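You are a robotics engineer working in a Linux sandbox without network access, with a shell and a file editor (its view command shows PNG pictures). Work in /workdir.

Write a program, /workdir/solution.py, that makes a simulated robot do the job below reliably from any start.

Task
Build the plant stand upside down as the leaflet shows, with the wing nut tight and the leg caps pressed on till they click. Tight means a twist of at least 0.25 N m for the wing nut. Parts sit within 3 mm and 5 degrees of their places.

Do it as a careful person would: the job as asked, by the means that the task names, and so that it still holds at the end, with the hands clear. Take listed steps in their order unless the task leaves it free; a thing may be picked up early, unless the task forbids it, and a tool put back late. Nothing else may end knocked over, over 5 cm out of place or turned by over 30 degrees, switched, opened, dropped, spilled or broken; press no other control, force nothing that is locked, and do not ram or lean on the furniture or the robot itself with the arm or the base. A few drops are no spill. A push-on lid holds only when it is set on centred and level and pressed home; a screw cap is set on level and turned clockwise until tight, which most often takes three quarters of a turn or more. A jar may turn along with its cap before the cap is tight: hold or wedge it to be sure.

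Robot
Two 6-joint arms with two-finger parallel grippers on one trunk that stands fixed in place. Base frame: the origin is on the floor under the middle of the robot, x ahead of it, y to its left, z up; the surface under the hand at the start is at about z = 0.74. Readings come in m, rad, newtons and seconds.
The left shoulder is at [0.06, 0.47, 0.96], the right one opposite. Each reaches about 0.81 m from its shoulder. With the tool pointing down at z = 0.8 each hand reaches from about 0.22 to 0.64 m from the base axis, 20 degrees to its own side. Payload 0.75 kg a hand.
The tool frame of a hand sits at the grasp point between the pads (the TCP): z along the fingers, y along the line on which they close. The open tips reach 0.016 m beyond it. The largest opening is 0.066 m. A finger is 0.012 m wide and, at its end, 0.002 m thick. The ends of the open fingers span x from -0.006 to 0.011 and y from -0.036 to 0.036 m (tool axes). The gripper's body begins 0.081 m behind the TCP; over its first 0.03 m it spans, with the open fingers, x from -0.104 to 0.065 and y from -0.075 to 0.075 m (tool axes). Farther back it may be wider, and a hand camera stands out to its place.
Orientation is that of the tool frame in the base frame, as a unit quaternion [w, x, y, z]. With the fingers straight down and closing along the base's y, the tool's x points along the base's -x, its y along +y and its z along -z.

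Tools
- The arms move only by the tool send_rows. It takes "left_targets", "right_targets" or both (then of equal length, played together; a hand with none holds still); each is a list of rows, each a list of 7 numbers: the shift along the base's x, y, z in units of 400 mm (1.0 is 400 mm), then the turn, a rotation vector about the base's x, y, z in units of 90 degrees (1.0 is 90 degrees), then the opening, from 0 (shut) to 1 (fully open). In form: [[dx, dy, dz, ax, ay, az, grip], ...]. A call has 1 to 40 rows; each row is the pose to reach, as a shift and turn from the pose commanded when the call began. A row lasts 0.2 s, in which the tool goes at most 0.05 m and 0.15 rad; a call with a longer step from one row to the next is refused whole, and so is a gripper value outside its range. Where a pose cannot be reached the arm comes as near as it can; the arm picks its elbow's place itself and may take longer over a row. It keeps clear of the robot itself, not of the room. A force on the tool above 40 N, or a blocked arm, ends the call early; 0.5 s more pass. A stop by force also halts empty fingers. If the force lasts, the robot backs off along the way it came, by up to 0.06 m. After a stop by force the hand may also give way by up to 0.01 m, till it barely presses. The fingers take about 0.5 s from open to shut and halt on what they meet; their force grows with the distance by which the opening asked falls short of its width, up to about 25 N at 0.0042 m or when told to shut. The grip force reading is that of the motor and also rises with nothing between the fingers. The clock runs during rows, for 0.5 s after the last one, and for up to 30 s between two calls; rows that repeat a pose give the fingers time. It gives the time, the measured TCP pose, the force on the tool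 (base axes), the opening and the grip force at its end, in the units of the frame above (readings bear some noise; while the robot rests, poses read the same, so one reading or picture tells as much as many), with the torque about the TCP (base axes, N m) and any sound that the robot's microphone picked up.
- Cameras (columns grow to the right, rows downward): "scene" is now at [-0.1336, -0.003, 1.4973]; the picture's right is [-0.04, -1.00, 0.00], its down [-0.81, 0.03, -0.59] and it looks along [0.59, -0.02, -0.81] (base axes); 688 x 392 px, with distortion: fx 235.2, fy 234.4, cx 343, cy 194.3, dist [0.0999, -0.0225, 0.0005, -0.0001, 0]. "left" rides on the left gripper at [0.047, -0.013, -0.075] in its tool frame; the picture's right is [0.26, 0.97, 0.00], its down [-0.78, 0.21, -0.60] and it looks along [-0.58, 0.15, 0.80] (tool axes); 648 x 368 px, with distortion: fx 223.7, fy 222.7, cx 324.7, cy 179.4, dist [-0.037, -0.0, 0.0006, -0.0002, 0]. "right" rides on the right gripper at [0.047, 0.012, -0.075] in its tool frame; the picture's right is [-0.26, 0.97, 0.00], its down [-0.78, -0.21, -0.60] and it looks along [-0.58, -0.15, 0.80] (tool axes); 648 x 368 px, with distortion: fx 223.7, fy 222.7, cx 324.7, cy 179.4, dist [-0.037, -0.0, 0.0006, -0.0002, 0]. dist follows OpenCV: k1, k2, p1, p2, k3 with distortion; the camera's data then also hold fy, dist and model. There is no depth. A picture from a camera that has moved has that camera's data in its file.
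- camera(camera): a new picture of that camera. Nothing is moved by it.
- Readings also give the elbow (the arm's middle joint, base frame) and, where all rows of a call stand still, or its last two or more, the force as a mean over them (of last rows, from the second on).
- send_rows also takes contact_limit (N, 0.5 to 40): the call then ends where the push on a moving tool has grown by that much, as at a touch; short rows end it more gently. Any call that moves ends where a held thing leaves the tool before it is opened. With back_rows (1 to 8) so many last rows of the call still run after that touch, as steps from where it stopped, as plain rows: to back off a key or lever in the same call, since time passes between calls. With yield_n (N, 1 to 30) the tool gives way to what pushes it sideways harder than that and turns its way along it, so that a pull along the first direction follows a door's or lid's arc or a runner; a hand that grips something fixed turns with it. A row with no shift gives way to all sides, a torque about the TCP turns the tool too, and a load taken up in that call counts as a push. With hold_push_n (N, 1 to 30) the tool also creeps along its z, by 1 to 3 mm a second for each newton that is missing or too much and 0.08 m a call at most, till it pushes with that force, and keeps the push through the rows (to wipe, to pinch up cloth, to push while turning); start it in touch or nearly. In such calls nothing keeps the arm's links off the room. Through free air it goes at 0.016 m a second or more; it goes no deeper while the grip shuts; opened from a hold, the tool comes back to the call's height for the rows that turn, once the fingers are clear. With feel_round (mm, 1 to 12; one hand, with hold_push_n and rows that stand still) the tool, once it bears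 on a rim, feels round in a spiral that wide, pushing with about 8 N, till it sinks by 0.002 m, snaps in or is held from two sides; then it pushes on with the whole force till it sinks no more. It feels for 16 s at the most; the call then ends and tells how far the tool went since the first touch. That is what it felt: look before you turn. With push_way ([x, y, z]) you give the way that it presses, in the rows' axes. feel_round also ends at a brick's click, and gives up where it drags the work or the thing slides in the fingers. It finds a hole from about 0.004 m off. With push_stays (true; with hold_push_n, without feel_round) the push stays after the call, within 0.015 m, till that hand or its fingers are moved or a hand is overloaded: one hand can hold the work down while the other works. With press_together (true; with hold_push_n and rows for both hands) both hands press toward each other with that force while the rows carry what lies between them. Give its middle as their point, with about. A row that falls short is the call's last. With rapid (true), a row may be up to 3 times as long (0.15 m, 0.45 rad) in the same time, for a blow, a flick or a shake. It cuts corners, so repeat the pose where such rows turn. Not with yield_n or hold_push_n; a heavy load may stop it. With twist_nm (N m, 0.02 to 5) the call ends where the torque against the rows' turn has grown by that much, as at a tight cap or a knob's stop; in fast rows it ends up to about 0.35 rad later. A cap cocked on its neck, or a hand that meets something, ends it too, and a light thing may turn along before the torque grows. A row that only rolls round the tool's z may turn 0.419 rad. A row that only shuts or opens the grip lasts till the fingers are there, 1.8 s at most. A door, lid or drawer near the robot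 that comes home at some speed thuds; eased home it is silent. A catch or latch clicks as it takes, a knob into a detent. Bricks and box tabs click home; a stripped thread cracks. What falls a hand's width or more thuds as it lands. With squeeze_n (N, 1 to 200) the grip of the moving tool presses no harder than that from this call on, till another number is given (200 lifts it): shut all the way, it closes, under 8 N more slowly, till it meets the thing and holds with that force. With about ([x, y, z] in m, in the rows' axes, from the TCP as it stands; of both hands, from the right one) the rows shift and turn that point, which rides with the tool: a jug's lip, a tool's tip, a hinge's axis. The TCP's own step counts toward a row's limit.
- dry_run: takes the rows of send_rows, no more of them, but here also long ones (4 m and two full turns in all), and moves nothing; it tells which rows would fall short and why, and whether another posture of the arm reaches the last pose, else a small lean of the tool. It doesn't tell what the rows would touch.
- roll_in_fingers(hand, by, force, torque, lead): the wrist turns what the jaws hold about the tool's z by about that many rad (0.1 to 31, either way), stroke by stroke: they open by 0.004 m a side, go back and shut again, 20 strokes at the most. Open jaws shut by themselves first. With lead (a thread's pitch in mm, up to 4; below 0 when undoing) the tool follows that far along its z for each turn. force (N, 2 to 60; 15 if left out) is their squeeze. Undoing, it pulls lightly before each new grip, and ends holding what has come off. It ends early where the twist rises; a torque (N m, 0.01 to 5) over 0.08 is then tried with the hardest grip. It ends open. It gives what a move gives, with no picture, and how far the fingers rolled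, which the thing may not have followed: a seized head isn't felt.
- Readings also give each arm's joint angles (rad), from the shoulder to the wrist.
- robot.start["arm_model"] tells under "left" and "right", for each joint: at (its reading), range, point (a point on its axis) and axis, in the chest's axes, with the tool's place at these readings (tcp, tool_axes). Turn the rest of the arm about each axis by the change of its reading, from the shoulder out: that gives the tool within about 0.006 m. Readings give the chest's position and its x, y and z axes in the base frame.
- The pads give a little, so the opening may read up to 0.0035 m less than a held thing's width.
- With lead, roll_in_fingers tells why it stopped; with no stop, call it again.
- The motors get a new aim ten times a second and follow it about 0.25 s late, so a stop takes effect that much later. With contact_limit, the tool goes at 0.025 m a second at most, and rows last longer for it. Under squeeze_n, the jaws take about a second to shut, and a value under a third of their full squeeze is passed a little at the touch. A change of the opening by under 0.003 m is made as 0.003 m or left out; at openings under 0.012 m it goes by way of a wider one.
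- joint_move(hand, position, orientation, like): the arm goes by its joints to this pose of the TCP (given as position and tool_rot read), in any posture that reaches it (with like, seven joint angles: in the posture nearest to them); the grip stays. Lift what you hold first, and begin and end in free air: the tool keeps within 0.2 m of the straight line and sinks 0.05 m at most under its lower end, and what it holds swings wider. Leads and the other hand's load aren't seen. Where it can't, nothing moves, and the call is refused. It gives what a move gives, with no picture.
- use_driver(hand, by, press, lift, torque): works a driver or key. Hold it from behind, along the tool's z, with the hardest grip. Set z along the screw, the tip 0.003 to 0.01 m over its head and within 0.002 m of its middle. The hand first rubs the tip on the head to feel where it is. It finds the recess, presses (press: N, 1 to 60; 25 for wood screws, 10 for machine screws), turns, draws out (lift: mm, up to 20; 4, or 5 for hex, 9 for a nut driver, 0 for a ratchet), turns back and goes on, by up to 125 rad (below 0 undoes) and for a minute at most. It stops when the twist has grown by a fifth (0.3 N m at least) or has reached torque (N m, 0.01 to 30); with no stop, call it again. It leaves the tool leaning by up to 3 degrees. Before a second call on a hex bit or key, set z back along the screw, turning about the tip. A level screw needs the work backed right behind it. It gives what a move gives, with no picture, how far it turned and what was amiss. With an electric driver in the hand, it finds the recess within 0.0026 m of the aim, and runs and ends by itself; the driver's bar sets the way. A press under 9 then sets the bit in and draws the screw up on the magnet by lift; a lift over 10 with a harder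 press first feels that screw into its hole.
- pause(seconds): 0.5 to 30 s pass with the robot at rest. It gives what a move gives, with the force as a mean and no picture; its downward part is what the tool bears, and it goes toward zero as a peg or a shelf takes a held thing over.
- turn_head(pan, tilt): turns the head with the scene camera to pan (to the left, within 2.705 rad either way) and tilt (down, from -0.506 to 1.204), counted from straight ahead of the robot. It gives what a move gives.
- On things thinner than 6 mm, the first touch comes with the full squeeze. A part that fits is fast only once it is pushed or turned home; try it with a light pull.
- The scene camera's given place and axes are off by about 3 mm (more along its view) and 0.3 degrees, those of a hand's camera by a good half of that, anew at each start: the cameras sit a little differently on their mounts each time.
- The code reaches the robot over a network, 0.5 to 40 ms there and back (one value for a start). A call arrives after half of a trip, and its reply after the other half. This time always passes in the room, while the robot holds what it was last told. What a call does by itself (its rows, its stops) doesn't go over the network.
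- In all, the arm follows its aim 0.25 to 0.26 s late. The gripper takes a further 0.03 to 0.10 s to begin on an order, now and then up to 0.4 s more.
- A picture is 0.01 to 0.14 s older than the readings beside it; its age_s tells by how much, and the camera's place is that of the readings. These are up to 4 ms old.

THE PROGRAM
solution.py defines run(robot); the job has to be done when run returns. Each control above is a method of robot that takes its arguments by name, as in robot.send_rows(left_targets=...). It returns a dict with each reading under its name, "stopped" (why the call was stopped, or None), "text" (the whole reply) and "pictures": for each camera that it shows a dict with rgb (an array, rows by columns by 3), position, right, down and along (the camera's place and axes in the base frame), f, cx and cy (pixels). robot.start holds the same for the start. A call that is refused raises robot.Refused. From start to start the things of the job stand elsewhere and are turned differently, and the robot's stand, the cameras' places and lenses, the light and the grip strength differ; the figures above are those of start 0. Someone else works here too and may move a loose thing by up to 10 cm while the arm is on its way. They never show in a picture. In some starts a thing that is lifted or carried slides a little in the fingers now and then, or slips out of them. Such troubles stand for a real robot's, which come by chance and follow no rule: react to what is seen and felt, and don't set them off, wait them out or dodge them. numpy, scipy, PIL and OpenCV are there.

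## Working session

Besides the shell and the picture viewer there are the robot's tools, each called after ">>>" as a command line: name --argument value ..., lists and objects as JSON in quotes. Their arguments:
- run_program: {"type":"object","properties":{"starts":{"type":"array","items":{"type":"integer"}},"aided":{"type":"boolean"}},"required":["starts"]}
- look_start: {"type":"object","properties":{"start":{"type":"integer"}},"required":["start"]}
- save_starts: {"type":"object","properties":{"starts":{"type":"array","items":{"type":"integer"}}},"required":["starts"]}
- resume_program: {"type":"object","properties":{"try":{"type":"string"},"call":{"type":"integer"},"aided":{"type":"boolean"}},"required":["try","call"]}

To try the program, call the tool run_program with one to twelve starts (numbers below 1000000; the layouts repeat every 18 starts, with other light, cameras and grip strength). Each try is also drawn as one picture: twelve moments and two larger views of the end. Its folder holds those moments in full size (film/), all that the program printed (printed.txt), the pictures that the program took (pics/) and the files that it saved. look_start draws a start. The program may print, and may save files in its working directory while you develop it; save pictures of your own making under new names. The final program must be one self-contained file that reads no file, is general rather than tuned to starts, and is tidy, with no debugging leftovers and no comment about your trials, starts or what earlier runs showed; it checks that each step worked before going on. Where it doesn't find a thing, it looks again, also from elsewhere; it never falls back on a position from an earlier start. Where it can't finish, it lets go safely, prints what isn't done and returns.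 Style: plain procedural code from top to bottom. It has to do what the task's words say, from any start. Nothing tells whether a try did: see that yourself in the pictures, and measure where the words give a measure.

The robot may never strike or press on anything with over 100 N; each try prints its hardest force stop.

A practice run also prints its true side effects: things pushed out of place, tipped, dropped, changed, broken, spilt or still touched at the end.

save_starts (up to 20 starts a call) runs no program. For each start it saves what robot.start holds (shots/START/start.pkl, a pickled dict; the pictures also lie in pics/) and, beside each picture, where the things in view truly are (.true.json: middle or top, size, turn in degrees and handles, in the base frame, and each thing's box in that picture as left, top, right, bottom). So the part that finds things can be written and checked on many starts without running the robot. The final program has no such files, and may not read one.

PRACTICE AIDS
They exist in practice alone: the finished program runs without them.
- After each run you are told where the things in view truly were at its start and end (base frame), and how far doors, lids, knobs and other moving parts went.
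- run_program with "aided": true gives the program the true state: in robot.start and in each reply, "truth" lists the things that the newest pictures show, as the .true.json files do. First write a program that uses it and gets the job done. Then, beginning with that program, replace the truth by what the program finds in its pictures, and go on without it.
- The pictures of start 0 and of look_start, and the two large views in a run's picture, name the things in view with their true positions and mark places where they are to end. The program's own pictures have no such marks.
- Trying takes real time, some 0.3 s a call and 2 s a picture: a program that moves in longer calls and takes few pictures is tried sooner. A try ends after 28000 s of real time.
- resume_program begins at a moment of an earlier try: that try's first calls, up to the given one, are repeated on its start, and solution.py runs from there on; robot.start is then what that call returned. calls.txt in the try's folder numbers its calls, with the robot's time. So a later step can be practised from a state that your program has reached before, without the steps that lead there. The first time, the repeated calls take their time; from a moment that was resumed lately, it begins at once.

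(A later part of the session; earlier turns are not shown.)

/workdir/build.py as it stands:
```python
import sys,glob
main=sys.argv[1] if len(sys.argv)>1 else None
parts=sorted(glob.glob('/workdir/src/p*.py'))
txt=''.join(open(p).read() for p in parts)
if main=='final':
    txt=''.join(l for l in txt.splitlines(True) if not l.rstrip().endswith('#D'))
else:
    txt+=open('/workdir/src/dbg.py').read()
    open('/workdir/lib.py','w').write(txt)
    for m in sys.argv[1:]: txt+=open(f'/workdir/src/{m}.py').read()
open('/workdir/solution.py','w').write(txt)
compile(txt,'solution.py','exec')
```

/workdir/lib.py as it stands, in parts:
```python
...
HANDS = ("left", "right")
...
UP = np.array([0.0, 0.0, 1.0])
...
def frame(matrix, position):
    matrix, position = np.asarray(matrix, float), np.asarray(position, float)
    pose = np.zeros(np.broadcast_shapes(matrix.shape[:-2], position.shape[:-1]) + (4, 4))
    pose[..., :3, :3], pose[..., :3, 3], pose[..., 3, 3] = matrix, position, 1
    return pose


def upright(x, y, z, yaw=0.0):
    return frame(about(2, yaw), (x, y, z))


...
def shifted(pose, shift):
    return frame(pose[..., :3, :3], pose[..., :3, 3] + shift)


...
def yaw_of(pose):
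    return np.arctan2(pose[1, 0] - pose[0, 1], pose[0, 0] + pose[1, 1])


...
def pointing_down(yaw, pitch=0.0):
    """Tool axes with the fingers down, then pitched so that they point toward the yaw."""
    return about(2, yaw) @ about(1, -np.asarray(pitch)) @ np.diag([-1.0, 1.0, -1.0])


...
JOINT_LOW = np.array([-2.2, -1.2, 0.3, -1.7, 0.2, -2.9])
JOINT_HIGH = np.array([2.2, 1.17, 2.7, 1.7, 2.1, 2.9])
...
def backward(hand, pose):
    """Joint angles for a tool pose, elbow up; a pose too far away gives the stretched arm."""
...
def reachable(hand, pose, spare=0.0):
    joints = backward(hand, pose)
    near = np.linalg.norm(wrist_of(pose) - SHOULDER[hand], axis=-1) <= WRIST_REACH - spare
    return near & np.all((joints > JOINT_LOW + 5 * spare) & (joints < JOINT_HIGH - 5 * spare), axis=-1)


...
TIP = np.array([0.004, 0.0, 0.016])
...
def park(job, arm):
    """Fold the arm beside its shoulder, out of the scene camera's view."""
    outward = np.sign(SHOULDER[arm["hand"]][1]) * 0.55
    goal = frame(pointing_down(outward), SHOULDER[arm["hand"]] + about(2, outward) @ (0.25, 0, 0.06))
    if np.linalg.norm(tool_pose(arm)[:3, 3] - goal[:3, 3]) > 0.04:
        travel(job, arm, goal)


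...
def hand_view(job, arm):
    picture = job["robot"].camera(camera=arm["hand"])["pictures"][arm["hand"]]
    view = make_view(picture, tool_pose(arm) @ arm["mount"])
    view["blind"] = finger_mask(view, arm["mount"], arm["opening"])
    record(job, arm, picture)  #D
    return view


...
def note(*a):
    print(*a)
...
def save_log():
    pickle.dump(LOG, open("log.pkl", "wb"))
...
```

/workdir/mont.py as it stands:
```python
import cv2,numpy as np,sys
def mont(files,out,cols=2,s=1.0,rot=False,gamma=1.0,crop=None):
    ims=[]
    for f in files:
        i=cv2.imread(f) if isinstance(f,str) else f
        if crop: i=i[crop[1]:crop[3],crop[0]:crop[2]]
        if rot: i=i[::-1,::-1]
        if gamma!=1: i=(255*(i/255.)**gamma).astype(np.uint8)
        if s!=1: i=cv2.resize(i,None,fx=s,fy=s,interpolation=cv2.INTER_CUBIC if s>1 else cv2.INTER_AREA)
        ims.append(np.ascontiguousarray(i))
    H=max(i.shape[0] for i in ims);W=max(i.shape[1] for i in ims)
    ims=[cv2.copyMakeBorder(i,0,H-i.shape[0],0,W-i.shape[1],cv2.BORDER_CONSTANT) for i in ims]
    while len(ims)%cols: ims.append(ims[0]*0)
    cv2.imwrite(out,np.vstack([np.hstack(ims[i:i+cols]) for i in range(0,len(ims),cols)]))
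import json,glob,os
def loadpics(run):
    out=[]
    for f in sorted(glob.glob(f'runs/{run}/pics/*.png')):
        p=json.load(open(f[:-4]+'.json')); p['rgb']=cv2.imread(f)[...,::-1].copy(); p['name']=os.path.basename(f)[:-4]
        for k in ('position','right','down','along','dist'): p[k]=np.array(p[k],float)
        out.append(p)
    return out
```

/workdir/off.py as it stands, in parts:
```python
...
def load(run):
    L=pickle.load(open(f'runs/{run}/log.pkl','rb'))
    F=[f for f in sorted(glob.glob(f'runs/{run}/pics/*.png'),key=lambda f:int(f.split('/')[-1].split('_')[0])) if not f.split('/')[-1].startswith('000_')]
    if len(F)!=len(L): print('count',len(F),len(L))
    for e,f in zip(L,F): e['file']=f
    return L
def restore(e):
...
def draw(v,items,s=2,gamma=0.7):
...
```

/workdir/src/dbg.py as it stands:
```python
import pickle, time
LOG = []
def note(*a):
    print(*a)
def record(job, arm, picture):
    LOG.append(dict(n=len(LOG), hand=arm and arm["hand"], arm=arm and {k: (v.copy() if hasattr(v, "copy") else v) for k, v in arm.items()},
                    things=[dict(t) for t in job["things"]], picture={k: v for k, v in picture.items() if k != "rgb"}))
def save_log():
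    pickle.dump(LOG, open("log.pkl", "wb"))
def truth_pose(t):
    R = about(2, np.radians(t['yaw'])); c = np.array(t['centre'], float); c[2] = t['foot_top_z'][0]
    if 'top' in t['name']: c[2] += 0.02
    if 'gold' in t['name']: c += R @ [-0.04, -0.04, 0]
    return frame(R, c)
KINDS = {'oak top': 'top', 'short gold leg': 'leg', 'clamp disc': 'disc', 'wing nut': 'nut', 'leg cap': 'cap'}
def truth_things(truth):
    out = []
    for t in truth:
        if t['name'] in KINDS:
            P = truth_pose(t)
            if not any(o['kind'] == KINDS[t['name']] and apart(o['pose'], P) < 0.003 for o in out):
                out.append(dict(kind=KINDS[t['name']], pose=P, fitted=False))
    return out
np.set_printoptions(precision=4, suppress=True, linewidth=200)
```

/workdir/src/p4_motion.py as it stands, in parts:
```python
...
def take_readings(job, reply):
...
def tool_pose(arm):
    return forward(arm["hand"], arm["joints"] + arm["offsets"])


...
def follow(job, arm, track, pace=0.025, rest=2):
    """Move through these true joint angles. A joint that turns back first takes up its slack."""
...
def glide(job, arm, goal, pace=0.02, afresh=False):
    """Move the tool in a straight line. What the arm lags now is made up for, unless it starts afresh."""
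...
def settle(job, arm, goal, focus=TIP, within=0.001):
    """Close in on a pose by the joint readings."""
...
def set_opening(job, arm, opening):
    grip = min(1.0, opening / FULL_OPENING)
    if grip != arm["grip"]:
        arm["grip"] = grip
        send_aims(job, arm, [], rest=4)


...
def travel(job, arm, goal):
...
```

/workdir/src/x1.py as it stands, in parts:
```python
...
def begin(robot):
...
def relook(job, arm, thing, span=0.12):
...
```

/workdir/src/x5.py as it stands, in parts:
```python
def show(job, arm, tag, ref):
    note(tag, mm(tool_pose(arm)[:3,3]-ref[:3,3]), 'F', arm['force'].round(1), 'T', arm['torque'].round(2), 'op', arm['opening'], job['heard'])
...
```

>>> run_program --starts '[16,13,12]' --aided true

```text
start 16: the program ran to its end; ended at 383 s after 223 calls; force stops 0; side effects: none; picture: runs/015_start16/film.png
truly, at the start (base frame, m): oak top middle [0.381, 0.032, 0.764], turned -87.0 degrees; short gold leg middle [0.596, 0.369, 0.8], turned -86.0 degrees; short gold leg middle [0.559, -0.315, 0.8], turned 86.0 degrees; short gold leg middle [0.554, -0.198, 0.8], turned 1.0 degrees; short gold leg middle [0.444, 0.284, 0.8], turned -76.0 degrees; clamp disc middle [0.396, 0.436, 0.748], turned 14.0 degrees; leg cap middle [0.364, -0.472, 0.75], turned -112.0 degrees; leg cap middle [0.457, -0.348, 0.75], turned -23.0 degrees; leg cap middle [0.266, -0.195, 0.75], turned 168.0 degrees; leg cap middle [0.599, -0.409, 0.75], turned -5.0 degrees; wing nut middle [0.305, 0.295, 0.753], turned 48.0 degrees; leaflet middle [0.739, 0.077, 0.873], turned -85.0 degrees
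truly, at the end (base frame, m): oak top middle [0.378, 0.039, 0.764], turned -87.0 degrees; short gold leg middle [0.596, 0.369, 0.8], turned -86.0 degrees; short gold leg middle [0.559, -0.315, 0.8], turned 86.0 degrees; short gold leg middle [0.554, -0.198, 0.8], turned 1.0 degrees; short gold leg middle [0.444, 0.284, 0.8], turned -76.0 degrees; clamp disc middle [0.377, 0.039, 0.769], turned -163.0 degrees; leg cap middle [0.364, -0.472, 0.75], turned -112.0 degrees; leg cap middle [0.457, -0.348, 0.75], turned -23.0 degrees; leg cap middle [0.266, -0.195, 0.75], turned 168.0 degrees; leg cap middle [0.599, -0.409, 0.75], turned -5.0 degrees; wing nut middle [0.378, 0.039, 0.794], turned 56.0 degrees; leaflet middle [0.739, 0.077, 0.873], turned -85.0 degrees
.5  4.3] T [ 0.03 -0.09  0.08] op 0.0181 
 turn 4 3 lag 9 [ -3.6   5.4 -12.9] F [-4.   3.1  5.4] T [-0.15  0.05  0.1 ] op 0.0181 
 turn 4 4 lag 11 [ -4.1   5.5 -12.9] F [-4.  3.  8.] T [-0.04 -0.15  0.08] op 0.0181 
 turn 4 5 lag 8 [ -3.8   5.1 -11.6] F [-7.4  7.6  3.8] T [-0.1  -0.1   0.06] op 0.0181 
 open [ -2.    4.7 -11.6] F [-2.1  2.5  1.1] T [ 0.03  0.06 -0.03] op 0.0659 
 shut [ -2.    5.4 -11.3] F [-3.4  4.6  4.4] T [-0.09 -0.05  0.02] op 0.0181 
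 turn 5 0 lag 8 [ -1.8   5.  -11.4] F [ 1.8 -3.4  9.3] T [0.31 0.08 0.  ] op 0.0181 
 turn 5 1 lag 12 [ -1.5   4.6 -11.4] F [-1.6  0.7  0.2] T [0.06 0.03 0.05] op 0.0181 
 turn 5 2 lag 6 [ -2.1   4.3 -11.9] F [-2.5  2.1  1.7] T [ 0.   -0.27  0.07] op 0.0181 
 turn 5 3 lag 9 [ -2.8   4.6 -12.4] F [-3.3  2.2  2.7] T [-0.03 -0.05  0.08] op 0.0181 
 turn 5 4 lag 9 [ -2.8   4.6 -12.4] F [-3.4  2.2  7.3] T [-0.06 -0.11  0.09] op 0.0181 
 turn 5 5 lag 7 [ -3.    4.5 -11.6] F [-4.2  3.3  5.6] T [-0.11 -0.11  0.04] op 0.0181 
 open [ -1.7   4.9 -11.7] F [-1.7  1.9  1.4] T [0.05 0.09 0.01] op 0.0659 
 shut [ -1.3   4.1 -12.2] F [-2.8  3.6 -1.5] T [-0.27 -0.19  0.03] op 0.0226 
 turn 6 0 lag 10 [ -2.5   3.1 -12.4] F [ 1.2 -4.   6.7] T [0.01 0.07 0.11] op 0.0226 
 turn 6 1 lag 14 [ -2.8   3.  -12.5] F [-2.2  0.5  6.1] T [-0.07  0.02  0.1 ] op 0.0226 
 turn 6 2 lag 9 [ -2.4   4.9 -11.9] F [-2.9  1.   2. ] T [ 0.16 -0.04  0.07] op 0.0181 
 turn 6 3 lag 9 [ -2.8   4.3 -11.9] F [-2.9  1.6  4.6] T [-0.04 -0.08  0.08] op 0.0181 
 turn 6 4 lag 12 [ -2.8   4.3 -11.9] F [-3.4  2.5  6.8] T [-0.15 -0.15  0.09] op 0.0181 
 turn 6 5 lag 8 [ -3.2   4.8 -12.4] F [-2.9  2.2  7.8] T [-0.13 -0.09  0.04] op 0.0181 
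 open [ -2.3   5.5 -12.4] F [-2.4  2.3  1.7] T [ 0.03  0.08 -0.02] op 0.0659 
 shut [ -1.5   5.2 -13.5] F [-1.2  1.6  3. ] T [-0.13 -0.07 -0.03] op 0.0229 
 turn 7 0 lag 19 [ -2.    4.4 -13.6] F [ 1.7 -3.2  5.7] T [0.05 0.08 0.12] op 0.0229 
 turn 7 1 lag 14 [ -3.    3.2 -12.5] F [ 0.5 -3.8  6.4] T [0.01 0.09 0.13] op 0.0226 
 turn 7 2 lag 6 [ -2.3   4.1 -11.4] F [-3.   1.6  2.6] T [ 0.1  -0.04  0.05] op 0.0181 
 turn 7 3 lag 12 [ -3.2   4.2 -12.7] F [-4.   3.   1.7] T [-0.06 -0.11  0.1 ] op 0.0181 
 turn 7 4 lag 11 [ -4.1   4.5 -12.4] F [-6.4  6.1  3.1] T [-0.19 -0.14  0.1 ] op 0.0181 
 turn 7 5 lag 14 [ -4.2   5.3 -12.4] F [-4.7  3.7 10.6] T [-0.02  0.15  0.09] op 0.0181 
 open [ -2.7   4.4 -12.7] F [ 0.  -0.4  2. ] T [0.1  0.1  0.04] op 0.0659 
 shut [ -1.2   5.  -13.6] F [-1.9  2.7  2.6] T [-0.08 -0.16 -0.01] op 0.0226

start 13: the program crashed; ended at 51 s after 15 calls; force stops 0; side effects: none; picture: runs/015_start13/film.png
truly, at the start (base frame, m): oak top middle [0.42, 0.034, 0.764], turned -99.0 degrees; short gold leg middle [0.351, 0.256, 0.8], turned 3.0 degrees; short gold leg middle [0.323, -0.213, 0.8], turned -148.0 degrees; short gold leg middle [0.52, -0.265, 0.8], turned 1.0 degrees; short gold leg middle [0.508, 0.306, 0.8], turned 2.0 degrees; clamp disc middle [0.433, 0.454, 0.748], turned 172.0 degrees; leg cap middle [0.418, -0.284, 0.75], turned 84.0 degrees; leg cap middle [0.441, -0.357, 0.75], turned 120.0 degrees; leg cap middle [0.344, -0.375, 0.75], turned -123.0 degrees; leg cap middle [0.284, -0.436, 0.75], turned 7.0 degrees; wing nut middle [0.656, 0.329, 0.753], turned 149.0 degrees
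truly, at the end (base frame, m): oak top middle [0.42, 0.034, 0.764], turned -99.0 degrees; short gold leg middle [0.351, 0.256, 0.8], turned 3.0 degrees; short gold leg middle [0.323, -0.213, 0.8], turned -148.0 degrees; short gold leg middle [0.52, -0.265, 0.8], turned 1.0 degrees; short gold leg middle [0.508, 0.306, 0.8], turned 2.0 degrees; clamp disc middle [0.433, 0.454, 0.748], turned 172.0 degrees; leg cap middle [0.418, -0.284, 0.75], turned 84.0 degrees; leg cap middle [0.441, -0.357, 0.75], turned 120.0 degrees; leg cap middle [0.344, -0.375, 0.75], turned -123.0 degrees; leg cap middle [0.284, -0.436, 0.75], turned 7.0 degrees; wing nut middle [0.656, 0.329, 0.753], turned 149.0 degrees; leaflet middle [0.77, 0.008, 0.873], turned -90.0 degrees
mount True
mount True
Traceback (most recent call last):
  File "solution.py", line 1122, in run
    (exp_nut if x < 0.395 else exp_flip if x < 0.43 else exp_far)(job)
    ~~~~~~~~~~~~~~~~~~~~~~~~~~~~~~~~~~~~~~~~~~~~~~~~~~~~~~~~~~~~~^^^^^
  File "solution.py", line 1100, in exp_flip
    _, g, C2, g2, pp, rm = best; note('flip', flip, pp, rm)
    ^^^^^^^^^^^^^^^^^^^^
TypeError: cannot unpack non-iterable NoneType object

start 12: the program ran to its end; ended at 96 s after 46 calls; force stops 0; side effects: none; picture: runs/015_start12/film.png
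truly, at the start (base frame, m): oak top middle [0.537, 0.084, 0.764], turned -100.0 degrees; short gold leg middle [0.387, 0.396, 0.8], turned -109.0 degrees; short gold leg middle [0.408, -0.192, 0.8], turned 125.0 degrees; short gold leg middle [0.677, -0.224, 0.8], turned 171.0 degrees; short gold leg middle [0.618, 0.3, 0.8], turned -76.0 degrees; clamp disc middle [0.464, 0.568, 0.748], turned -85.0 degrees; leg cap middle [0.476, -0.374, 0.75], turned 114.0 degrees; leg cap middle [0.453, -0.423, 0.75], turned 95.0 degrees; leg cap middle [0.511, -0.247, 0.75], turned -79.0 degrees; leg cap middle [0.511, -0.291, 0.75], turned -74.0 degrees; wing nut middle [0.618, 0.428, 0.753], turned 71.0 degrees
truly, at the end (base frame, m): oak top middle [0.537, 0.084, 0.764], turned -100.0 degrees; short gold leg middle [0.387, 0.396, 0.8], turned -109.0 degrees; short gold leg middle [0.408, -0.192, 0.8], turned 125.0 degrees; short gold leg middle [0.594, -0.342, 0.8], turned 170.0 degrees; short gold leg middle [0.618, 0.3, 0.8], turned -76.0 degrees; clamp disc middle [0.464, 0.568, 0.748], turned -85.0 degrees; leg cap middle [0.476, -0.374, 0.75], turned 114.0 degrees; leg cap middle [0.453, -0.423, 0.75], turned 95.0 degrees; leg cap middle [0.511, -0.247, 0.75], turned -79.0 degrees; leg cap middle [0.511, -0.291, 0.75], turned -74.0 degrees; wing nut middle [0.618, 0.428, 0.753], turned 71.0 degrees; felt pad carton middle [0.88, -0.43, 0.78], turned -96.0 degrees
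mount True
mount True
  look leg 201 0.98 [ 5.7  5.5  0.5 -6.  10.1 -6.8]
grasp [[0.62, -0.0, -0.78, 0.01], [-0.0, -1.0, 0.0, -0.0], [-0.78, 0.0, -0.62, 0.06], [0.0, 0.0, 0.0, 1.0]]
  look leg 122 0.82 [ -3.4   1.4  -0.7  10.4  28.9 -15.4]
  look leg 116 0.78 [-0.2  0.2 -0.5 10.9 27.8  0.8]
  at grasp [-3.   2.1 -1.2 -9.  -4.6  3.7]
  shut 0.0158 [-2.9  1.1 -0.5 -9.7 -4.7  6.8]
  held 110 0.8 [  0.9  -1.    1.    0.  -14.7   0.1]
 drag [-14.7 -16.    0.9] F [10.5  8.2 -4.2] T [-0.08  0.08 -0.12] op 0.0158 
  held 104 0.74 [ 0.3 -0.4  0.1 -8.4 -7.1 -8.8]
 drag [-29.4 -36.4   0.2] F [ 8.4  6.7 -4.6] T [-0.05 -0.04 -0.06] op 0.0158 
  held 108 0.77 [-0.3 -0.1  0.1 -2.7  2.9 -2.3]
 drag [-42.2 -57.1   0.5] F [ 7.   5.2 -5.1] T [-0.01  0.03 -0.19] op 0.0158 
  held 109 0.78 [-0.2  0.  -0.   1.   3.7  0.9]
 drag [-55.9 -79.3   0.6] F [ 6.1  3.3 -5.5] T [ 0.03 -0.08 -0.1 ] op 0.0158 
  held 106 0.75 [ 0.  -0.2  0.  -3.7  0.3 -0.4]
 drag [-70.8 -98.9   1.3] F [ 5.7  3.3 -5.9] T [ 0.08 -0.07 -0.1 ] op 0.0158 
  held 104 0.74 [-0.2  0.  -0.1  0.   2.3 -0.6]
 drag [ -83.9 -119.2    1. ] F [ 5.4  3.2 -9.7] T [ 0.05 -0.11 -0.11] op 0.0158 
  held 114 0.79 [-0.  -0.   0.  -0.6 -1.2 -0.5]
  look leg 119 0.84 [-0.2  0.5 -0.9  8.7 25.5 -0.9]
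```

```bash
cd /workdir && grep -n -A62 "look disc" runs/015_start16/printed.txt | tail -n +52 | cut -c1-110 | head -70; cat > t17.py <<'EOF'
from off import *
L=load('015_start16'); print(len(L))
ims=[]
for n in list(range(len(L)-19,len(L)-10))+[len(L)-4,len(L)-2,len(L)-1]:
    job,arm,v=restore(L[n]); ims.append(draw(v,[],2,0.6)[100:400,440:860])
mont(ims,'v/a.png',3)
EOF
python t17.py
```

```text
54-  held 82 0.84 [-0.1 -0.1 -0.2 -3.3  4.8 -1.1]
55- servo 0.036 89 0.97 err [-0.1 -0.5  0.3  0.8  5.6 -0. ]
56-  held 82 0.84 [-0.   0.  -0.1 -0.1  3.6  0.1]
57- servo 0.031 87 0.95 err [-0.1 -0.5  5.2  0.7  9.5  0. ]
58-  held 84 0.86 [ -0.2  -0.   -0.7 -24.9  10.   29.7]
59- servo 0.031 84 0.93 err [ -0.8   0.5  -1.7 -14.1   8.3   0. ]
60-  held 81 0.84 [-0.1  0.   0.1  3.  -2.2 -0.2]
61- servo 0.031 91 0.97 err [ 0.2 -0.3  0.6 -9.8  0.2  0. ]
62-  sink [ 0.7 -0.3  0.6] F [-1.8  2.1  0.4] T [0.06 0.05 0.  ] op 0.0185 
63-  sink [-0.8 -1.  -0.5] F [-2.8  4.4  0.3] T [-0.1  -0.07  0.01] op 0.0185 
64-  sink [-0.5 -0.2 -1.3] F [-4.7  5.5  1. ] T [-0.09 -0.11  0.  ] op 0.0185 
65-  sink [-0.2 -0.7 -2.4] F [ 0.2 -3.  10. ] T [-0.03  0.06 -0.04] op 0.0185 
66- turn 0 0 lag 9 [-0.2  0.   0.2] F [-0.4 -1.5 11.2] T [-0.08  0.05  0.04] op 0.0185 
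67- turn 0 1 lag 2 [-0.6  0.6 -0.4] F [-1.1 -1.   7.1] T [ 0.05 -0.09  0.04] op 0.0185 
68- turn 0 2 lag 4 [-0.8  0.9 -0.3] F [-1.4  0.3  4.6] T [-0.04 -0.1   0.08] op 0.0185 
69- turn 0 3 lag 9 [-0.7  0.7  0.2] F [-1.2 -0.4  6.9] T [-0.03 -0.06  0.07] op 0.0185 
70- turn 0 4 lag 5 [0.6 0.8 0.8] F [-2.   1.   5.9] T [-0.08 -0.09  0.07] op 0.0181 
71- turn 0 5 lag 9 [0.9 1.  0.8] F [-0.6 -0.5  3.7] T [-0.05 -0.02  0.1 ] op 0.0181 
72- open [-0.4  2.8 -3.5] F [-0.6  0.3  1.9] T [0.   0.   0.01] op 0.0659 
73- shut [ 0.8  3.9 -6. ] F [-2.   3.   2.3] T [-0.01 -0.04  0.01] op 0.0192 
74- turn 1 0 lag 4 [ 0.7  3.1 -6. ] F [ 1.2 -2.5  0.4] T [ 0.01 -0.02  0.04] op 0.0192 
75- turn 1 1 lag 9 [-0.2  2.4 -6.8] F [ 0.2 -1.9  0.3] T [-0.03 -0.05  0.08] op 0.0192 
76- turn 1 2 lag 4 [-0.6  1.6 -6. ] F [ 1.8 -4.8  5.2] T [0.15 0.01 0.  ] op 0.0181 
77- turn 1 3 lag 5 [-1.9  1.4 -6.6] F [ 0.5 -3.7  3.5] T [-0.03 -0.08  0.09] op 0.0181 
78- turn 1 4 lag 7 [-2.4  2.1 -6.6] F [-2.3 -0.6  2.8] T [-0.14 -0.19  0.09] op 0.0181 
79- turn 1 5 lag 15 [-3.3  2.2 -6.5] F [-3.4  1.1  5.5] T [-0.12  0.04  0.04] op 0.0181 
80- open [-2.4  3.7 -7.6] F [-2.8  3.6  1. ] T [-0.09 -0.05  0.03] op 0.0659 
81- shut [-0.3  4.8 -7.6] F [-0.6  1.3  2.8] T [ 0.03 -0.12 -0.02] op 0.0181 
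82- turn 2 0 lag 8 [-0.4  4.6 -8.7] F [ 0.2 -1.2 -0.2] T [ 0.06 -0.04  0.07] op 0.0181 
83- turn 2 1 lag 5 [-0.4  3.3 -7.9] F [-2.3  1.6  0.2] T [-0.21 -0.14  0.05] op 0.0181 
84- turn 2 2 lag 7 [-1.8  2.3 -8.4] F [-0.3 -1.6  1.7] T [-0.14 -0.14  0.06] op 0.0181 
85- turn 2 3 lag 12 [-2.2  2.5 -8.7] F [-0.8 -1.5  2.5] T [-0.07 -0.05  0.06] op 0.0181 
86- turn 2 4 lag 9 [-2.9  2.2 -8.7] F [-2.  -1.4  8.6] T [-0.12 -0.07  0.07] op 0.0181 
87- turn 2 5 lag 3 [-3.7  3.3 -9.2] F [-2.7  1.1  8.5] T [ 0.08 -0.04  0.07] op 0.0181 
88- open [-0.9  4.4 -9.2] F [-1.3  1.1  1.7] T [-0.13 -0.02  0.02] op 0.0659 
89- shut [ -1.9   6.  -11.6] F [-3.   3.8 -0.1] T [-0.1  -0.08  0.  ] op 0.0181 
90- turn 3 0 lag 5 [ -1.6   5.6 -11.4] F [-0.6 -0.5 -0.1] T [ 0.12 -0.01  0.05] op 0.0181 
91- turn 3 1 lag 10 [ -2.3   5.5 -12.4] F [-3.7  3.1 -0. ] T [-0.04 -0.15  0.06] op 0.0181 
92- turn 3 2 lag 11 [ -3.2   4.8 -12.4] F [-3.9  4.3  0.2] T [-0.12 -0.13  0.08] op 0.0181 
93- turn 3 3 lag 5 [ -2.8   4.3 -11.9] F [-2.2  0.6  0.8] T [ 0.01 -0.07  0.04] op 0.0181 
94- turn 3 4 lag 14 [ -3.3   5.  -12.4] F [-3.1  1.9  3.8] T [-0.21 -0.1   0.07] op 0.0181 
95- turn 3 5 lag 5 [ -3.9   5.1 -12.4] F [-5.1  5.1  4. ] T [-0.04 -0.08  0.07] op 0.0181 
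96- open [ -2.3   5.4 -11.9] F [-2.1  2.5  1.1] T [0.04 0.07 0.03] op 0.0659 
97- shut [ -1.4   4.5 -12.4] F [-2.5  2.9 -0.6] T [-0.29 -0.19  0.02] op 0.0229 
98- turn 4 0 lag 12 [ -2.2   3.9 -12.5] F [-2.9  1.2 -0.3] T [-0.31 -0.13  0.14] op 0.0226 
99- turn 4 1 lag 10 [ -2.9   5.6 -12.4] F [-5.4  5.8  1.6] T [-0.08 -0.07  0.08] op 0.0181 
100- turn 4 2 lag 6 [ -3.    5.1 -12.4] F [-2.   1.5  4.3] T [ 0.03 -0.09  0.08] op 0.0181 
101- turn 4 3 lag 9 [ -3.6   5.4 -12.9] F [-4.   3.1  5.4] T [-0.15  0.05  0.1 ] op 0.0181 
102- turn 4 4 lag 11 [ -4.1   5.5 -12.9] F [-4.  3.  8.] T [-0.04 -0.15  0.08] op 0.0181 
103- turn 4 5 lag 8 [ -3.8   5.1 -11.6] F [-7.4  7.6  3.8] T [-0.1  -0.1   0.06] op 0.0181 
104- open [ -2.    4.7 -11.6] F [-2.1  2.5  1.1] T [ 0.03  0.06 -0.03] op 0.0659 
105- shut [ -2.    5.4 -11.3] F [-3.4  4.6  4.4] T [-0.09 -0.05  0.02] op 0.0181 
106- turn 5 0 lag 8 [ -1.8   5.  -11.4] F [ 1.8 -3.4  9.3] T [0.31 0.08 0.  ] op 0.0181 
45
```

View /workdir/v/a.png

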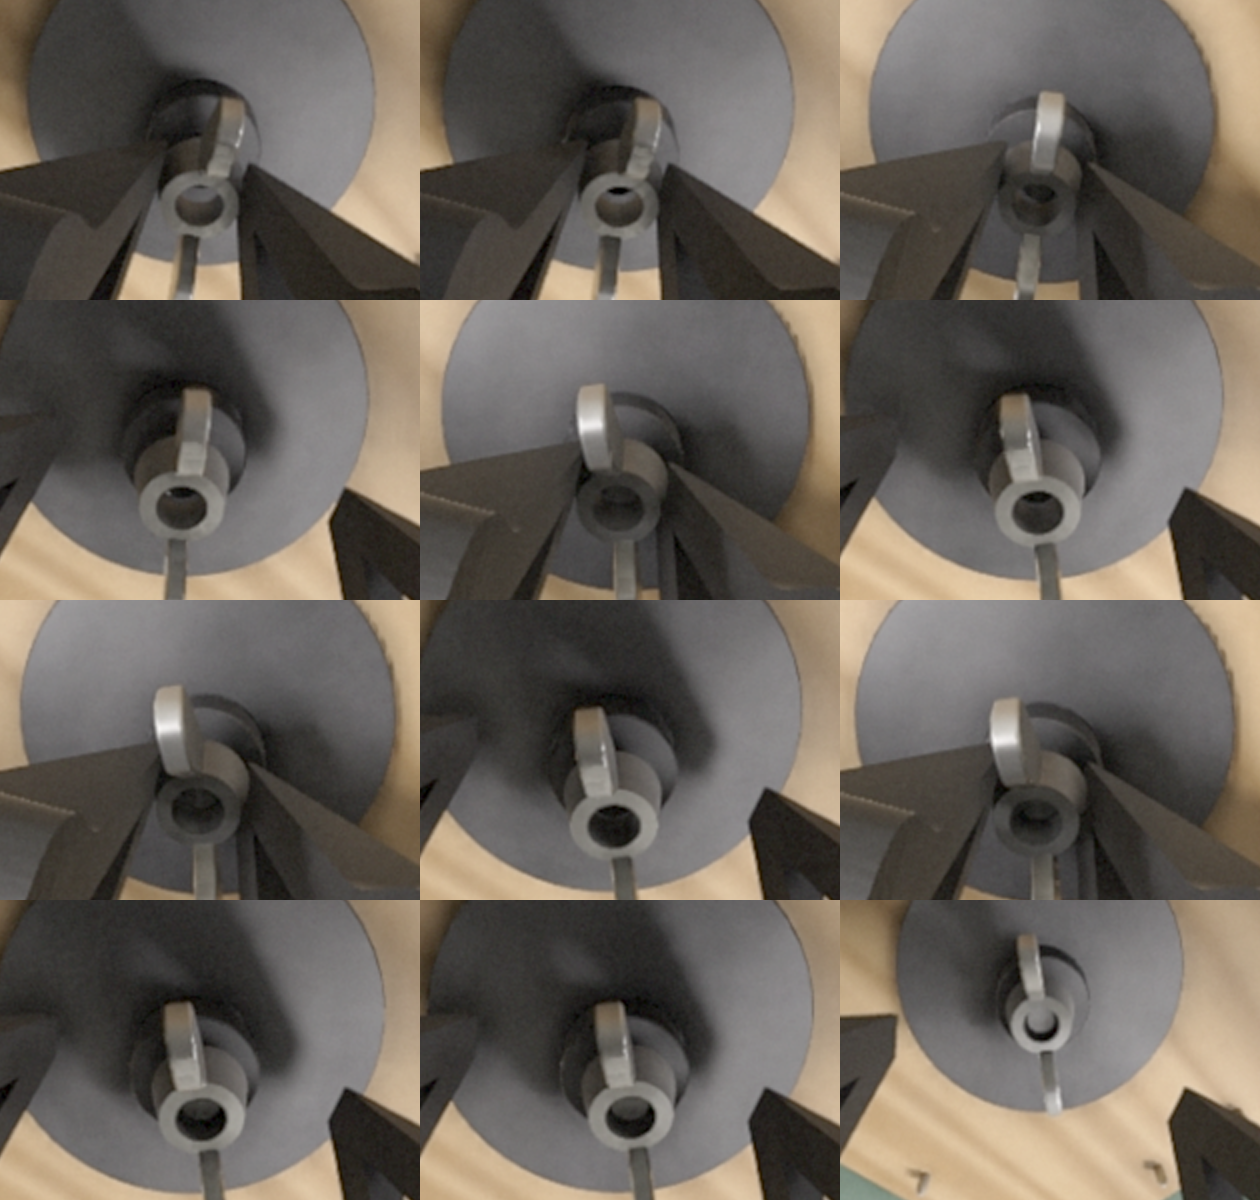

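```bash
cd /workdir && python - <<'EOF'
from off import *
import base64
L=load('015_start16'); e=L[-1]
st=base64.b64encode(pickle.dumps(dict(arm=e['arm'],things=e['things']))).decode()
open('src/x7.py','w').write(f'''
import base64
STATE = pickle.loads(base64.b64decode("{st}"))
def run(robot):
    job = dict(robot=robot, heard="", fixtures=[], things=STATE['things'], left=STATE['arm'], right=dict(hand='right', load=None))
    job['top'] = top = [t for t in job['things'] if t['kind']=='top'][0]; arm = job['left']; take_readings(job, robot.start)
    nut = [t for t in job['things'] if t['kind']=='nut'][0]
    note(robot.start.keys())
    try:
        relook(job, arm, top)
        nut['pose'] = upright(*top['pose'][:2,3], 0.7817, np.radians(56)); seen = relook(job, arm, nut)
        tight = False
        for stroke in range(9):
            z = seen[2,3]; yaw = yaw_of(seen)
            opts = [frame(pointing_down(yaw + k*np.pi), (*seen[:2,3], z+0.004+0.016)) for k in (0,1)]
            goal = min(opts, key=lambda P: abs(backward('left', P)[5]+1.4))
            if stroke == 0: travel(job, arm, shifted(goal, UP*0.04))
            else: follow(job, arm, [np.r_[arm['wish'][:5], backward('left', goal)[5]]])
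            glide(job, arm, goal); settle(job, arm, goal, np.array([0,0,0.016])); set_opening(job, arm, 0.028); ref = tool_pose(arm)
            out = []
            for k in range(26):
                w = arm['wish'].copy(); w[5] += 0.15; follow(job, arm, [w]); out.append(round(float(arm['torque'][2]),2))
                if abs(arm['torque'][2]) > 0.2: tight = True; break
            note(stroke, out); show(job, arm, 'end', ref); hand_view(job, arm)
            if tight:
                for k in range(25):
                    show(job, arm, ' q %d lag %d' % (1000*arm['joints'][5], 1000*(arm['aim'][5]-arm['joints'][5])), ref)
                    if abs(arm['torque'][2]) > 1.3: break
                    w = arm['wish'].copy(); w[5] += 0.03; follow(job, arm, [w])
                hand_view(job, arm)
                w = arm['wish'].copy(); w[5] -= 0.5; follow(job, arm, [w]); set_opening(job, arm, 0.066); relook(job, arm, nut)
                break
            set_opening(job, arm, 0.066)
            nut['pose'] = upright(*seen[:2,3], z-0.00075, yaw); seen = relook(job, arm, nut); note('z', seen[2,3])
    finally:
        save_log()
''')
EOF
python build.py x1 x5 x7
```

```text
(no output)
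```

>>> resume_program --try "015_start16" --call 223 --aided true

```text
start 16: the program crashed; ended at 461 s after 49 calls; force stops 0; side effects: stand nut is still touched; picture: runs/016_start16/film.png
truly, at the start (base frame, m): oak top middle [0.381, 0.032, 0.764], turned -87.0 degrees; short gold leg middle [0.596, 0.369, 0.8], turned -86.0 degrees; short gold leg middle [0.559, -0.315, 0.8], turned 86.0 degrees; short gold leg middle [0.554, -0.198, 0.8], turned 1.0 degrees; short gold leg middle [0.444, 0.284, 0.8], turned -76.0 degrees; clamp disc middle [0.396, 0.436, 0.748], turned 14.0 degrees; leg cap middle [0.364, -0.472, 0.75], turned -112.0 degrees; leg cap middle [0.457, -0.348, 0.75], turned -23.0 degrees; leg cap middle [0.266, -0.195, 0.75], turned 168.0 degrees; leg cap middle [0.599, -0.409, 0.75], turned -5.0 degrees; wing nut middle [0.305, 0.295, 0.753], turned 48.0 degrees; leaflet middle [0.739, 0.077, 0.873], turned -85.0 degrees
truly, at the end (base frame, m): oak top middle [0.38, 0.045, 0.764], turned -88.0 degrees; short gold leg middle [0.596, 0.369, 0.8], turned -86.0 degrees; short gold leg middle [0.559, -0.315, 0.8], turned 86.0 degrees; short gold leg middle [0.554, -0.198, 0.8], turned 1.0 degrees; short gold leg middle [0.444, 0.284, 0.8], turned -76.0 degrees; clamp disc middle [0.379, 0.045, 0.769], turned -163.0 degrees; leg cap middle [0.364, -0.472, 0.75], turned -112.0 degrees; leg cap middle [0.457, -0.348, 0.75], turned -23.0 degrees; leg cap middle [0.266, -0.195, 0.75], turned 168.0 degrees; leg cap middle [0.599, -0.409, 0.75], turned -5.0 degrees; wing nut middle [0.38, 0.045, 0.794], turned 2.0 degrees; leaflet middle [0.739, 0.077, 0.873], turned -85.0 degrees
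TEXT taken
dict_keys(['stopped', 'text', 'time', 'left_position', 'left_tool_rot', 'left_ft_force', 'left_wrist_torque', 'left_opening', 'left_grasp_force', 'left_joint angles', 'left_elbow', 'right_position', 'right_tool_rot', 'right_ft_force', 'right_wrist_torque', 'right_opening', 'right_grasp_force', 'right_joint angles', 'right_elbow', 'chest position', 'chest axes', 'head pan, tilt', 'taken', 'truth', 'pictures', 'arm_model'])
  look top 132 0.92 [-5.5 -3.2  0.4 -4.2 -0.9 -3.4]
  look nut 113 0.78 [-0.4  0.3  2.2 -8.   2.2 -5.2]
0 [0.04, 0.07, 0.02, 0.03, 0.11, 0.0, 0.1, 0.07, 0.05, 0.07, 0.07, 0.03, 0.04, 0.02, 0.0, 0.04, 0.06, 0.08, 0.06, 0.05, 0.09, 0.02, 0.03, 0.04, 0.03, 0.06]
end [ 3.1 -2.6  6.3] F [ 1.6 -1.3 -2.1] T [-0.08 -0.12  0.06] op 0.0281 
  searching 34 0.25
  look nut 86 0.88 [  5.4   4.    1.1  -8.3  -0.1 850.1]
z 0.7842508270243677
TEXT stopped in row 4 (left hand): the held thing left the tool; the commanded pose is now the measured one
Traceback (most recent call last):
  File "solution.py", line 1097, in run
    w = arm['wish'].copy(); w[5] += 0.15; follow(job, arm, [w]); out.append(round(float(arm['torque'][2]),2))
                                          ~~~~~~^^^^^^^^^^^^^^^
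  File "solution.py", line 583, in follow
    send_aims(job, arm, aims, pace, rest)
    ~~~~~~~~~^^^^^^^^^^^^^^^^^^^^^^^^^^^^
  File "solution.py", line 571, in send_aims
    raise Setback(str(reply["stopped"]))
<run_path>.Setback: stopped in row 4 (left hand): the held thing left the tool; the commanded pose is now the measured one
```

```bash
cd /workdir && ls runs/016_start16/pics; python - <<'EOF'
from off import *
F=sorted(glob.glob('runs/016_start16/pics/*left.png'))[-4:]
mont(F,'v/a.png',2,s=2,gamma=0.6,crop=(180,30,480,230))
EOF
```

```text
261_left.json
261_left.png
262_left.json
262_left.png
263_left.json
263_left.png
299_left.json
299_left.png
301_left.json
301_left.png
```

View /workdir/v/a.png

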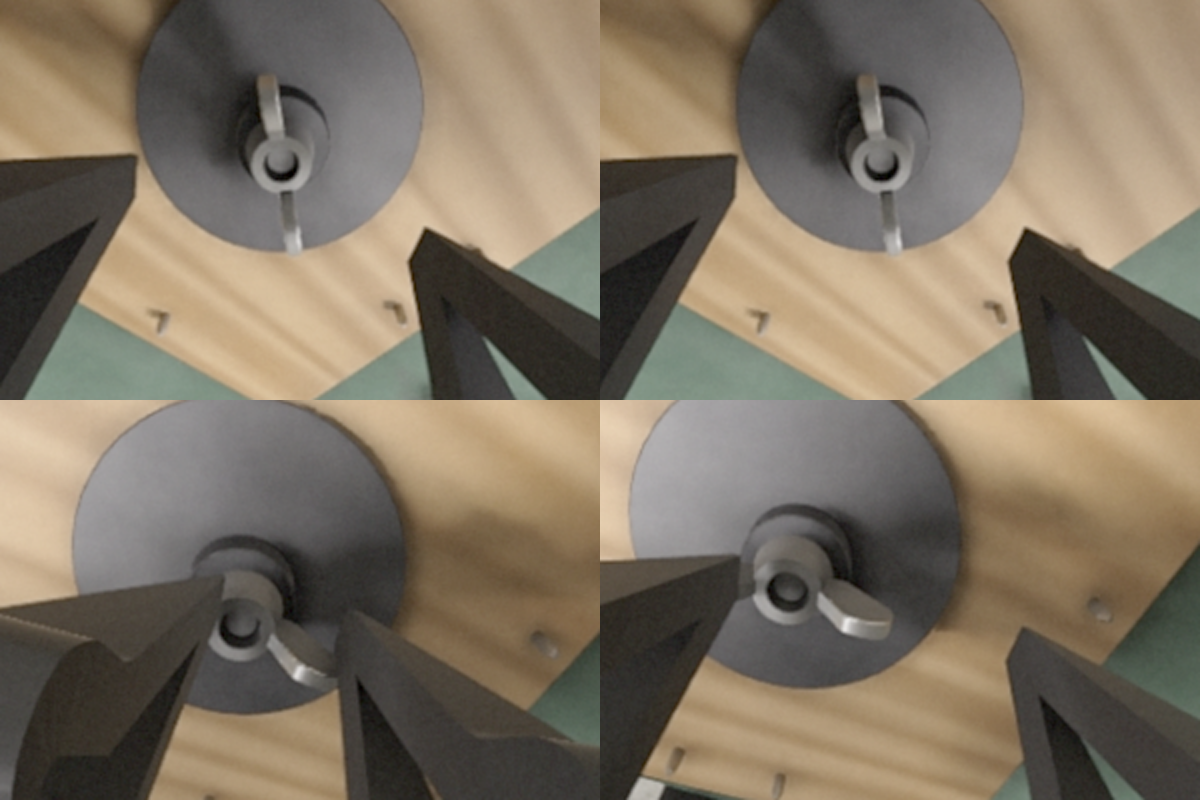

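```bash
cd /workdir && python - <<'EOF'
from lib import *
import lib
lib.JOINT_HIGH[:] = [2.2,1.17,2.9,2.6,2.15,2.98]; lib.JOINT_LOW[:] = [-2.2,-1.2,0.3,-2.6,0.2,-2.98]
for p in (0.95,0.6,-0.62):
    print('pitch',p)
    for r in (0.25,0.3,0.35,0.4,0.45,0.5,0.55,0.6,0.65,0.7):
        R=pointing_down(np.arange(24)*np.pi/12,p); P=frame(R,np.array([0.06+r,-0.47,0.75])-R@TIP)
        ok=reachable('right',P)&reachable('right',shifted(P,UP*0.03))
        print(r,''.join('#' if o else '.' for o in ok), np.abs(backward('right',P[ok])[:,3]).max().round(1) if ok.any() else '')
EOF
cat > src/x8.py <<'EOF'
def run(robot):
    job = begin(robot)
    for hand in HANDS: park(job, job[hand])
    robot.turn_head(pan=0.0, tilt=0.95)
    reply = robot.camera(camera='scene')
    pickle.dump(dict(truth=reply['truth'], start=robot.start['truth'], picture=reply['pictures']['scene']), open('survey.pkl','wb'))
EOF
python build.py x1 x8
```

```text
pitch 0.95
0.25 ..#..######...######..#. 2.1
0.3 ....#######...#######... 1.4
0.35 ...########...########.. 1.8
0.4 ...########...########.. 1.7
0.45 ..#######.......#######. 2.1
0.5 .######...........###### 2.6
0.55 .#####.............##### 2.5
0.6 .####...............#### 2.3
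0.65 .###.................### 2.0
0.7 .##...................## 1.5
pitch 0.6
0.25 ...########...########.. 1.7
0.3 ..#########...#########. 2.1
0.35 .##########...########## 2.5
0.4 .###########.########### 2.3
0.45 ..##########.##########. 1.5
0.5 ..#######.......#######. 1.2
0.55 .######...........###### 0.9
0.6 ######.............##### 0.7
0.65 ####.................### 0.6
0.7 #....................... 0.0
pitch -0.62
0.25 ###########...########## 2.2
0.3 ###########...########## 2.1
0.35 ############.########### 2.6
0.4 ############.########### 2.4
0.45 ############.########### 2.2
0.5 ....########.########... 1.7
0.55 ......######.######..... 1.1
0.6 .......#####.#####...... 0.8
0.65 .........###.###........ 0.7
0.7 ...........#.#.......... 0.3
```

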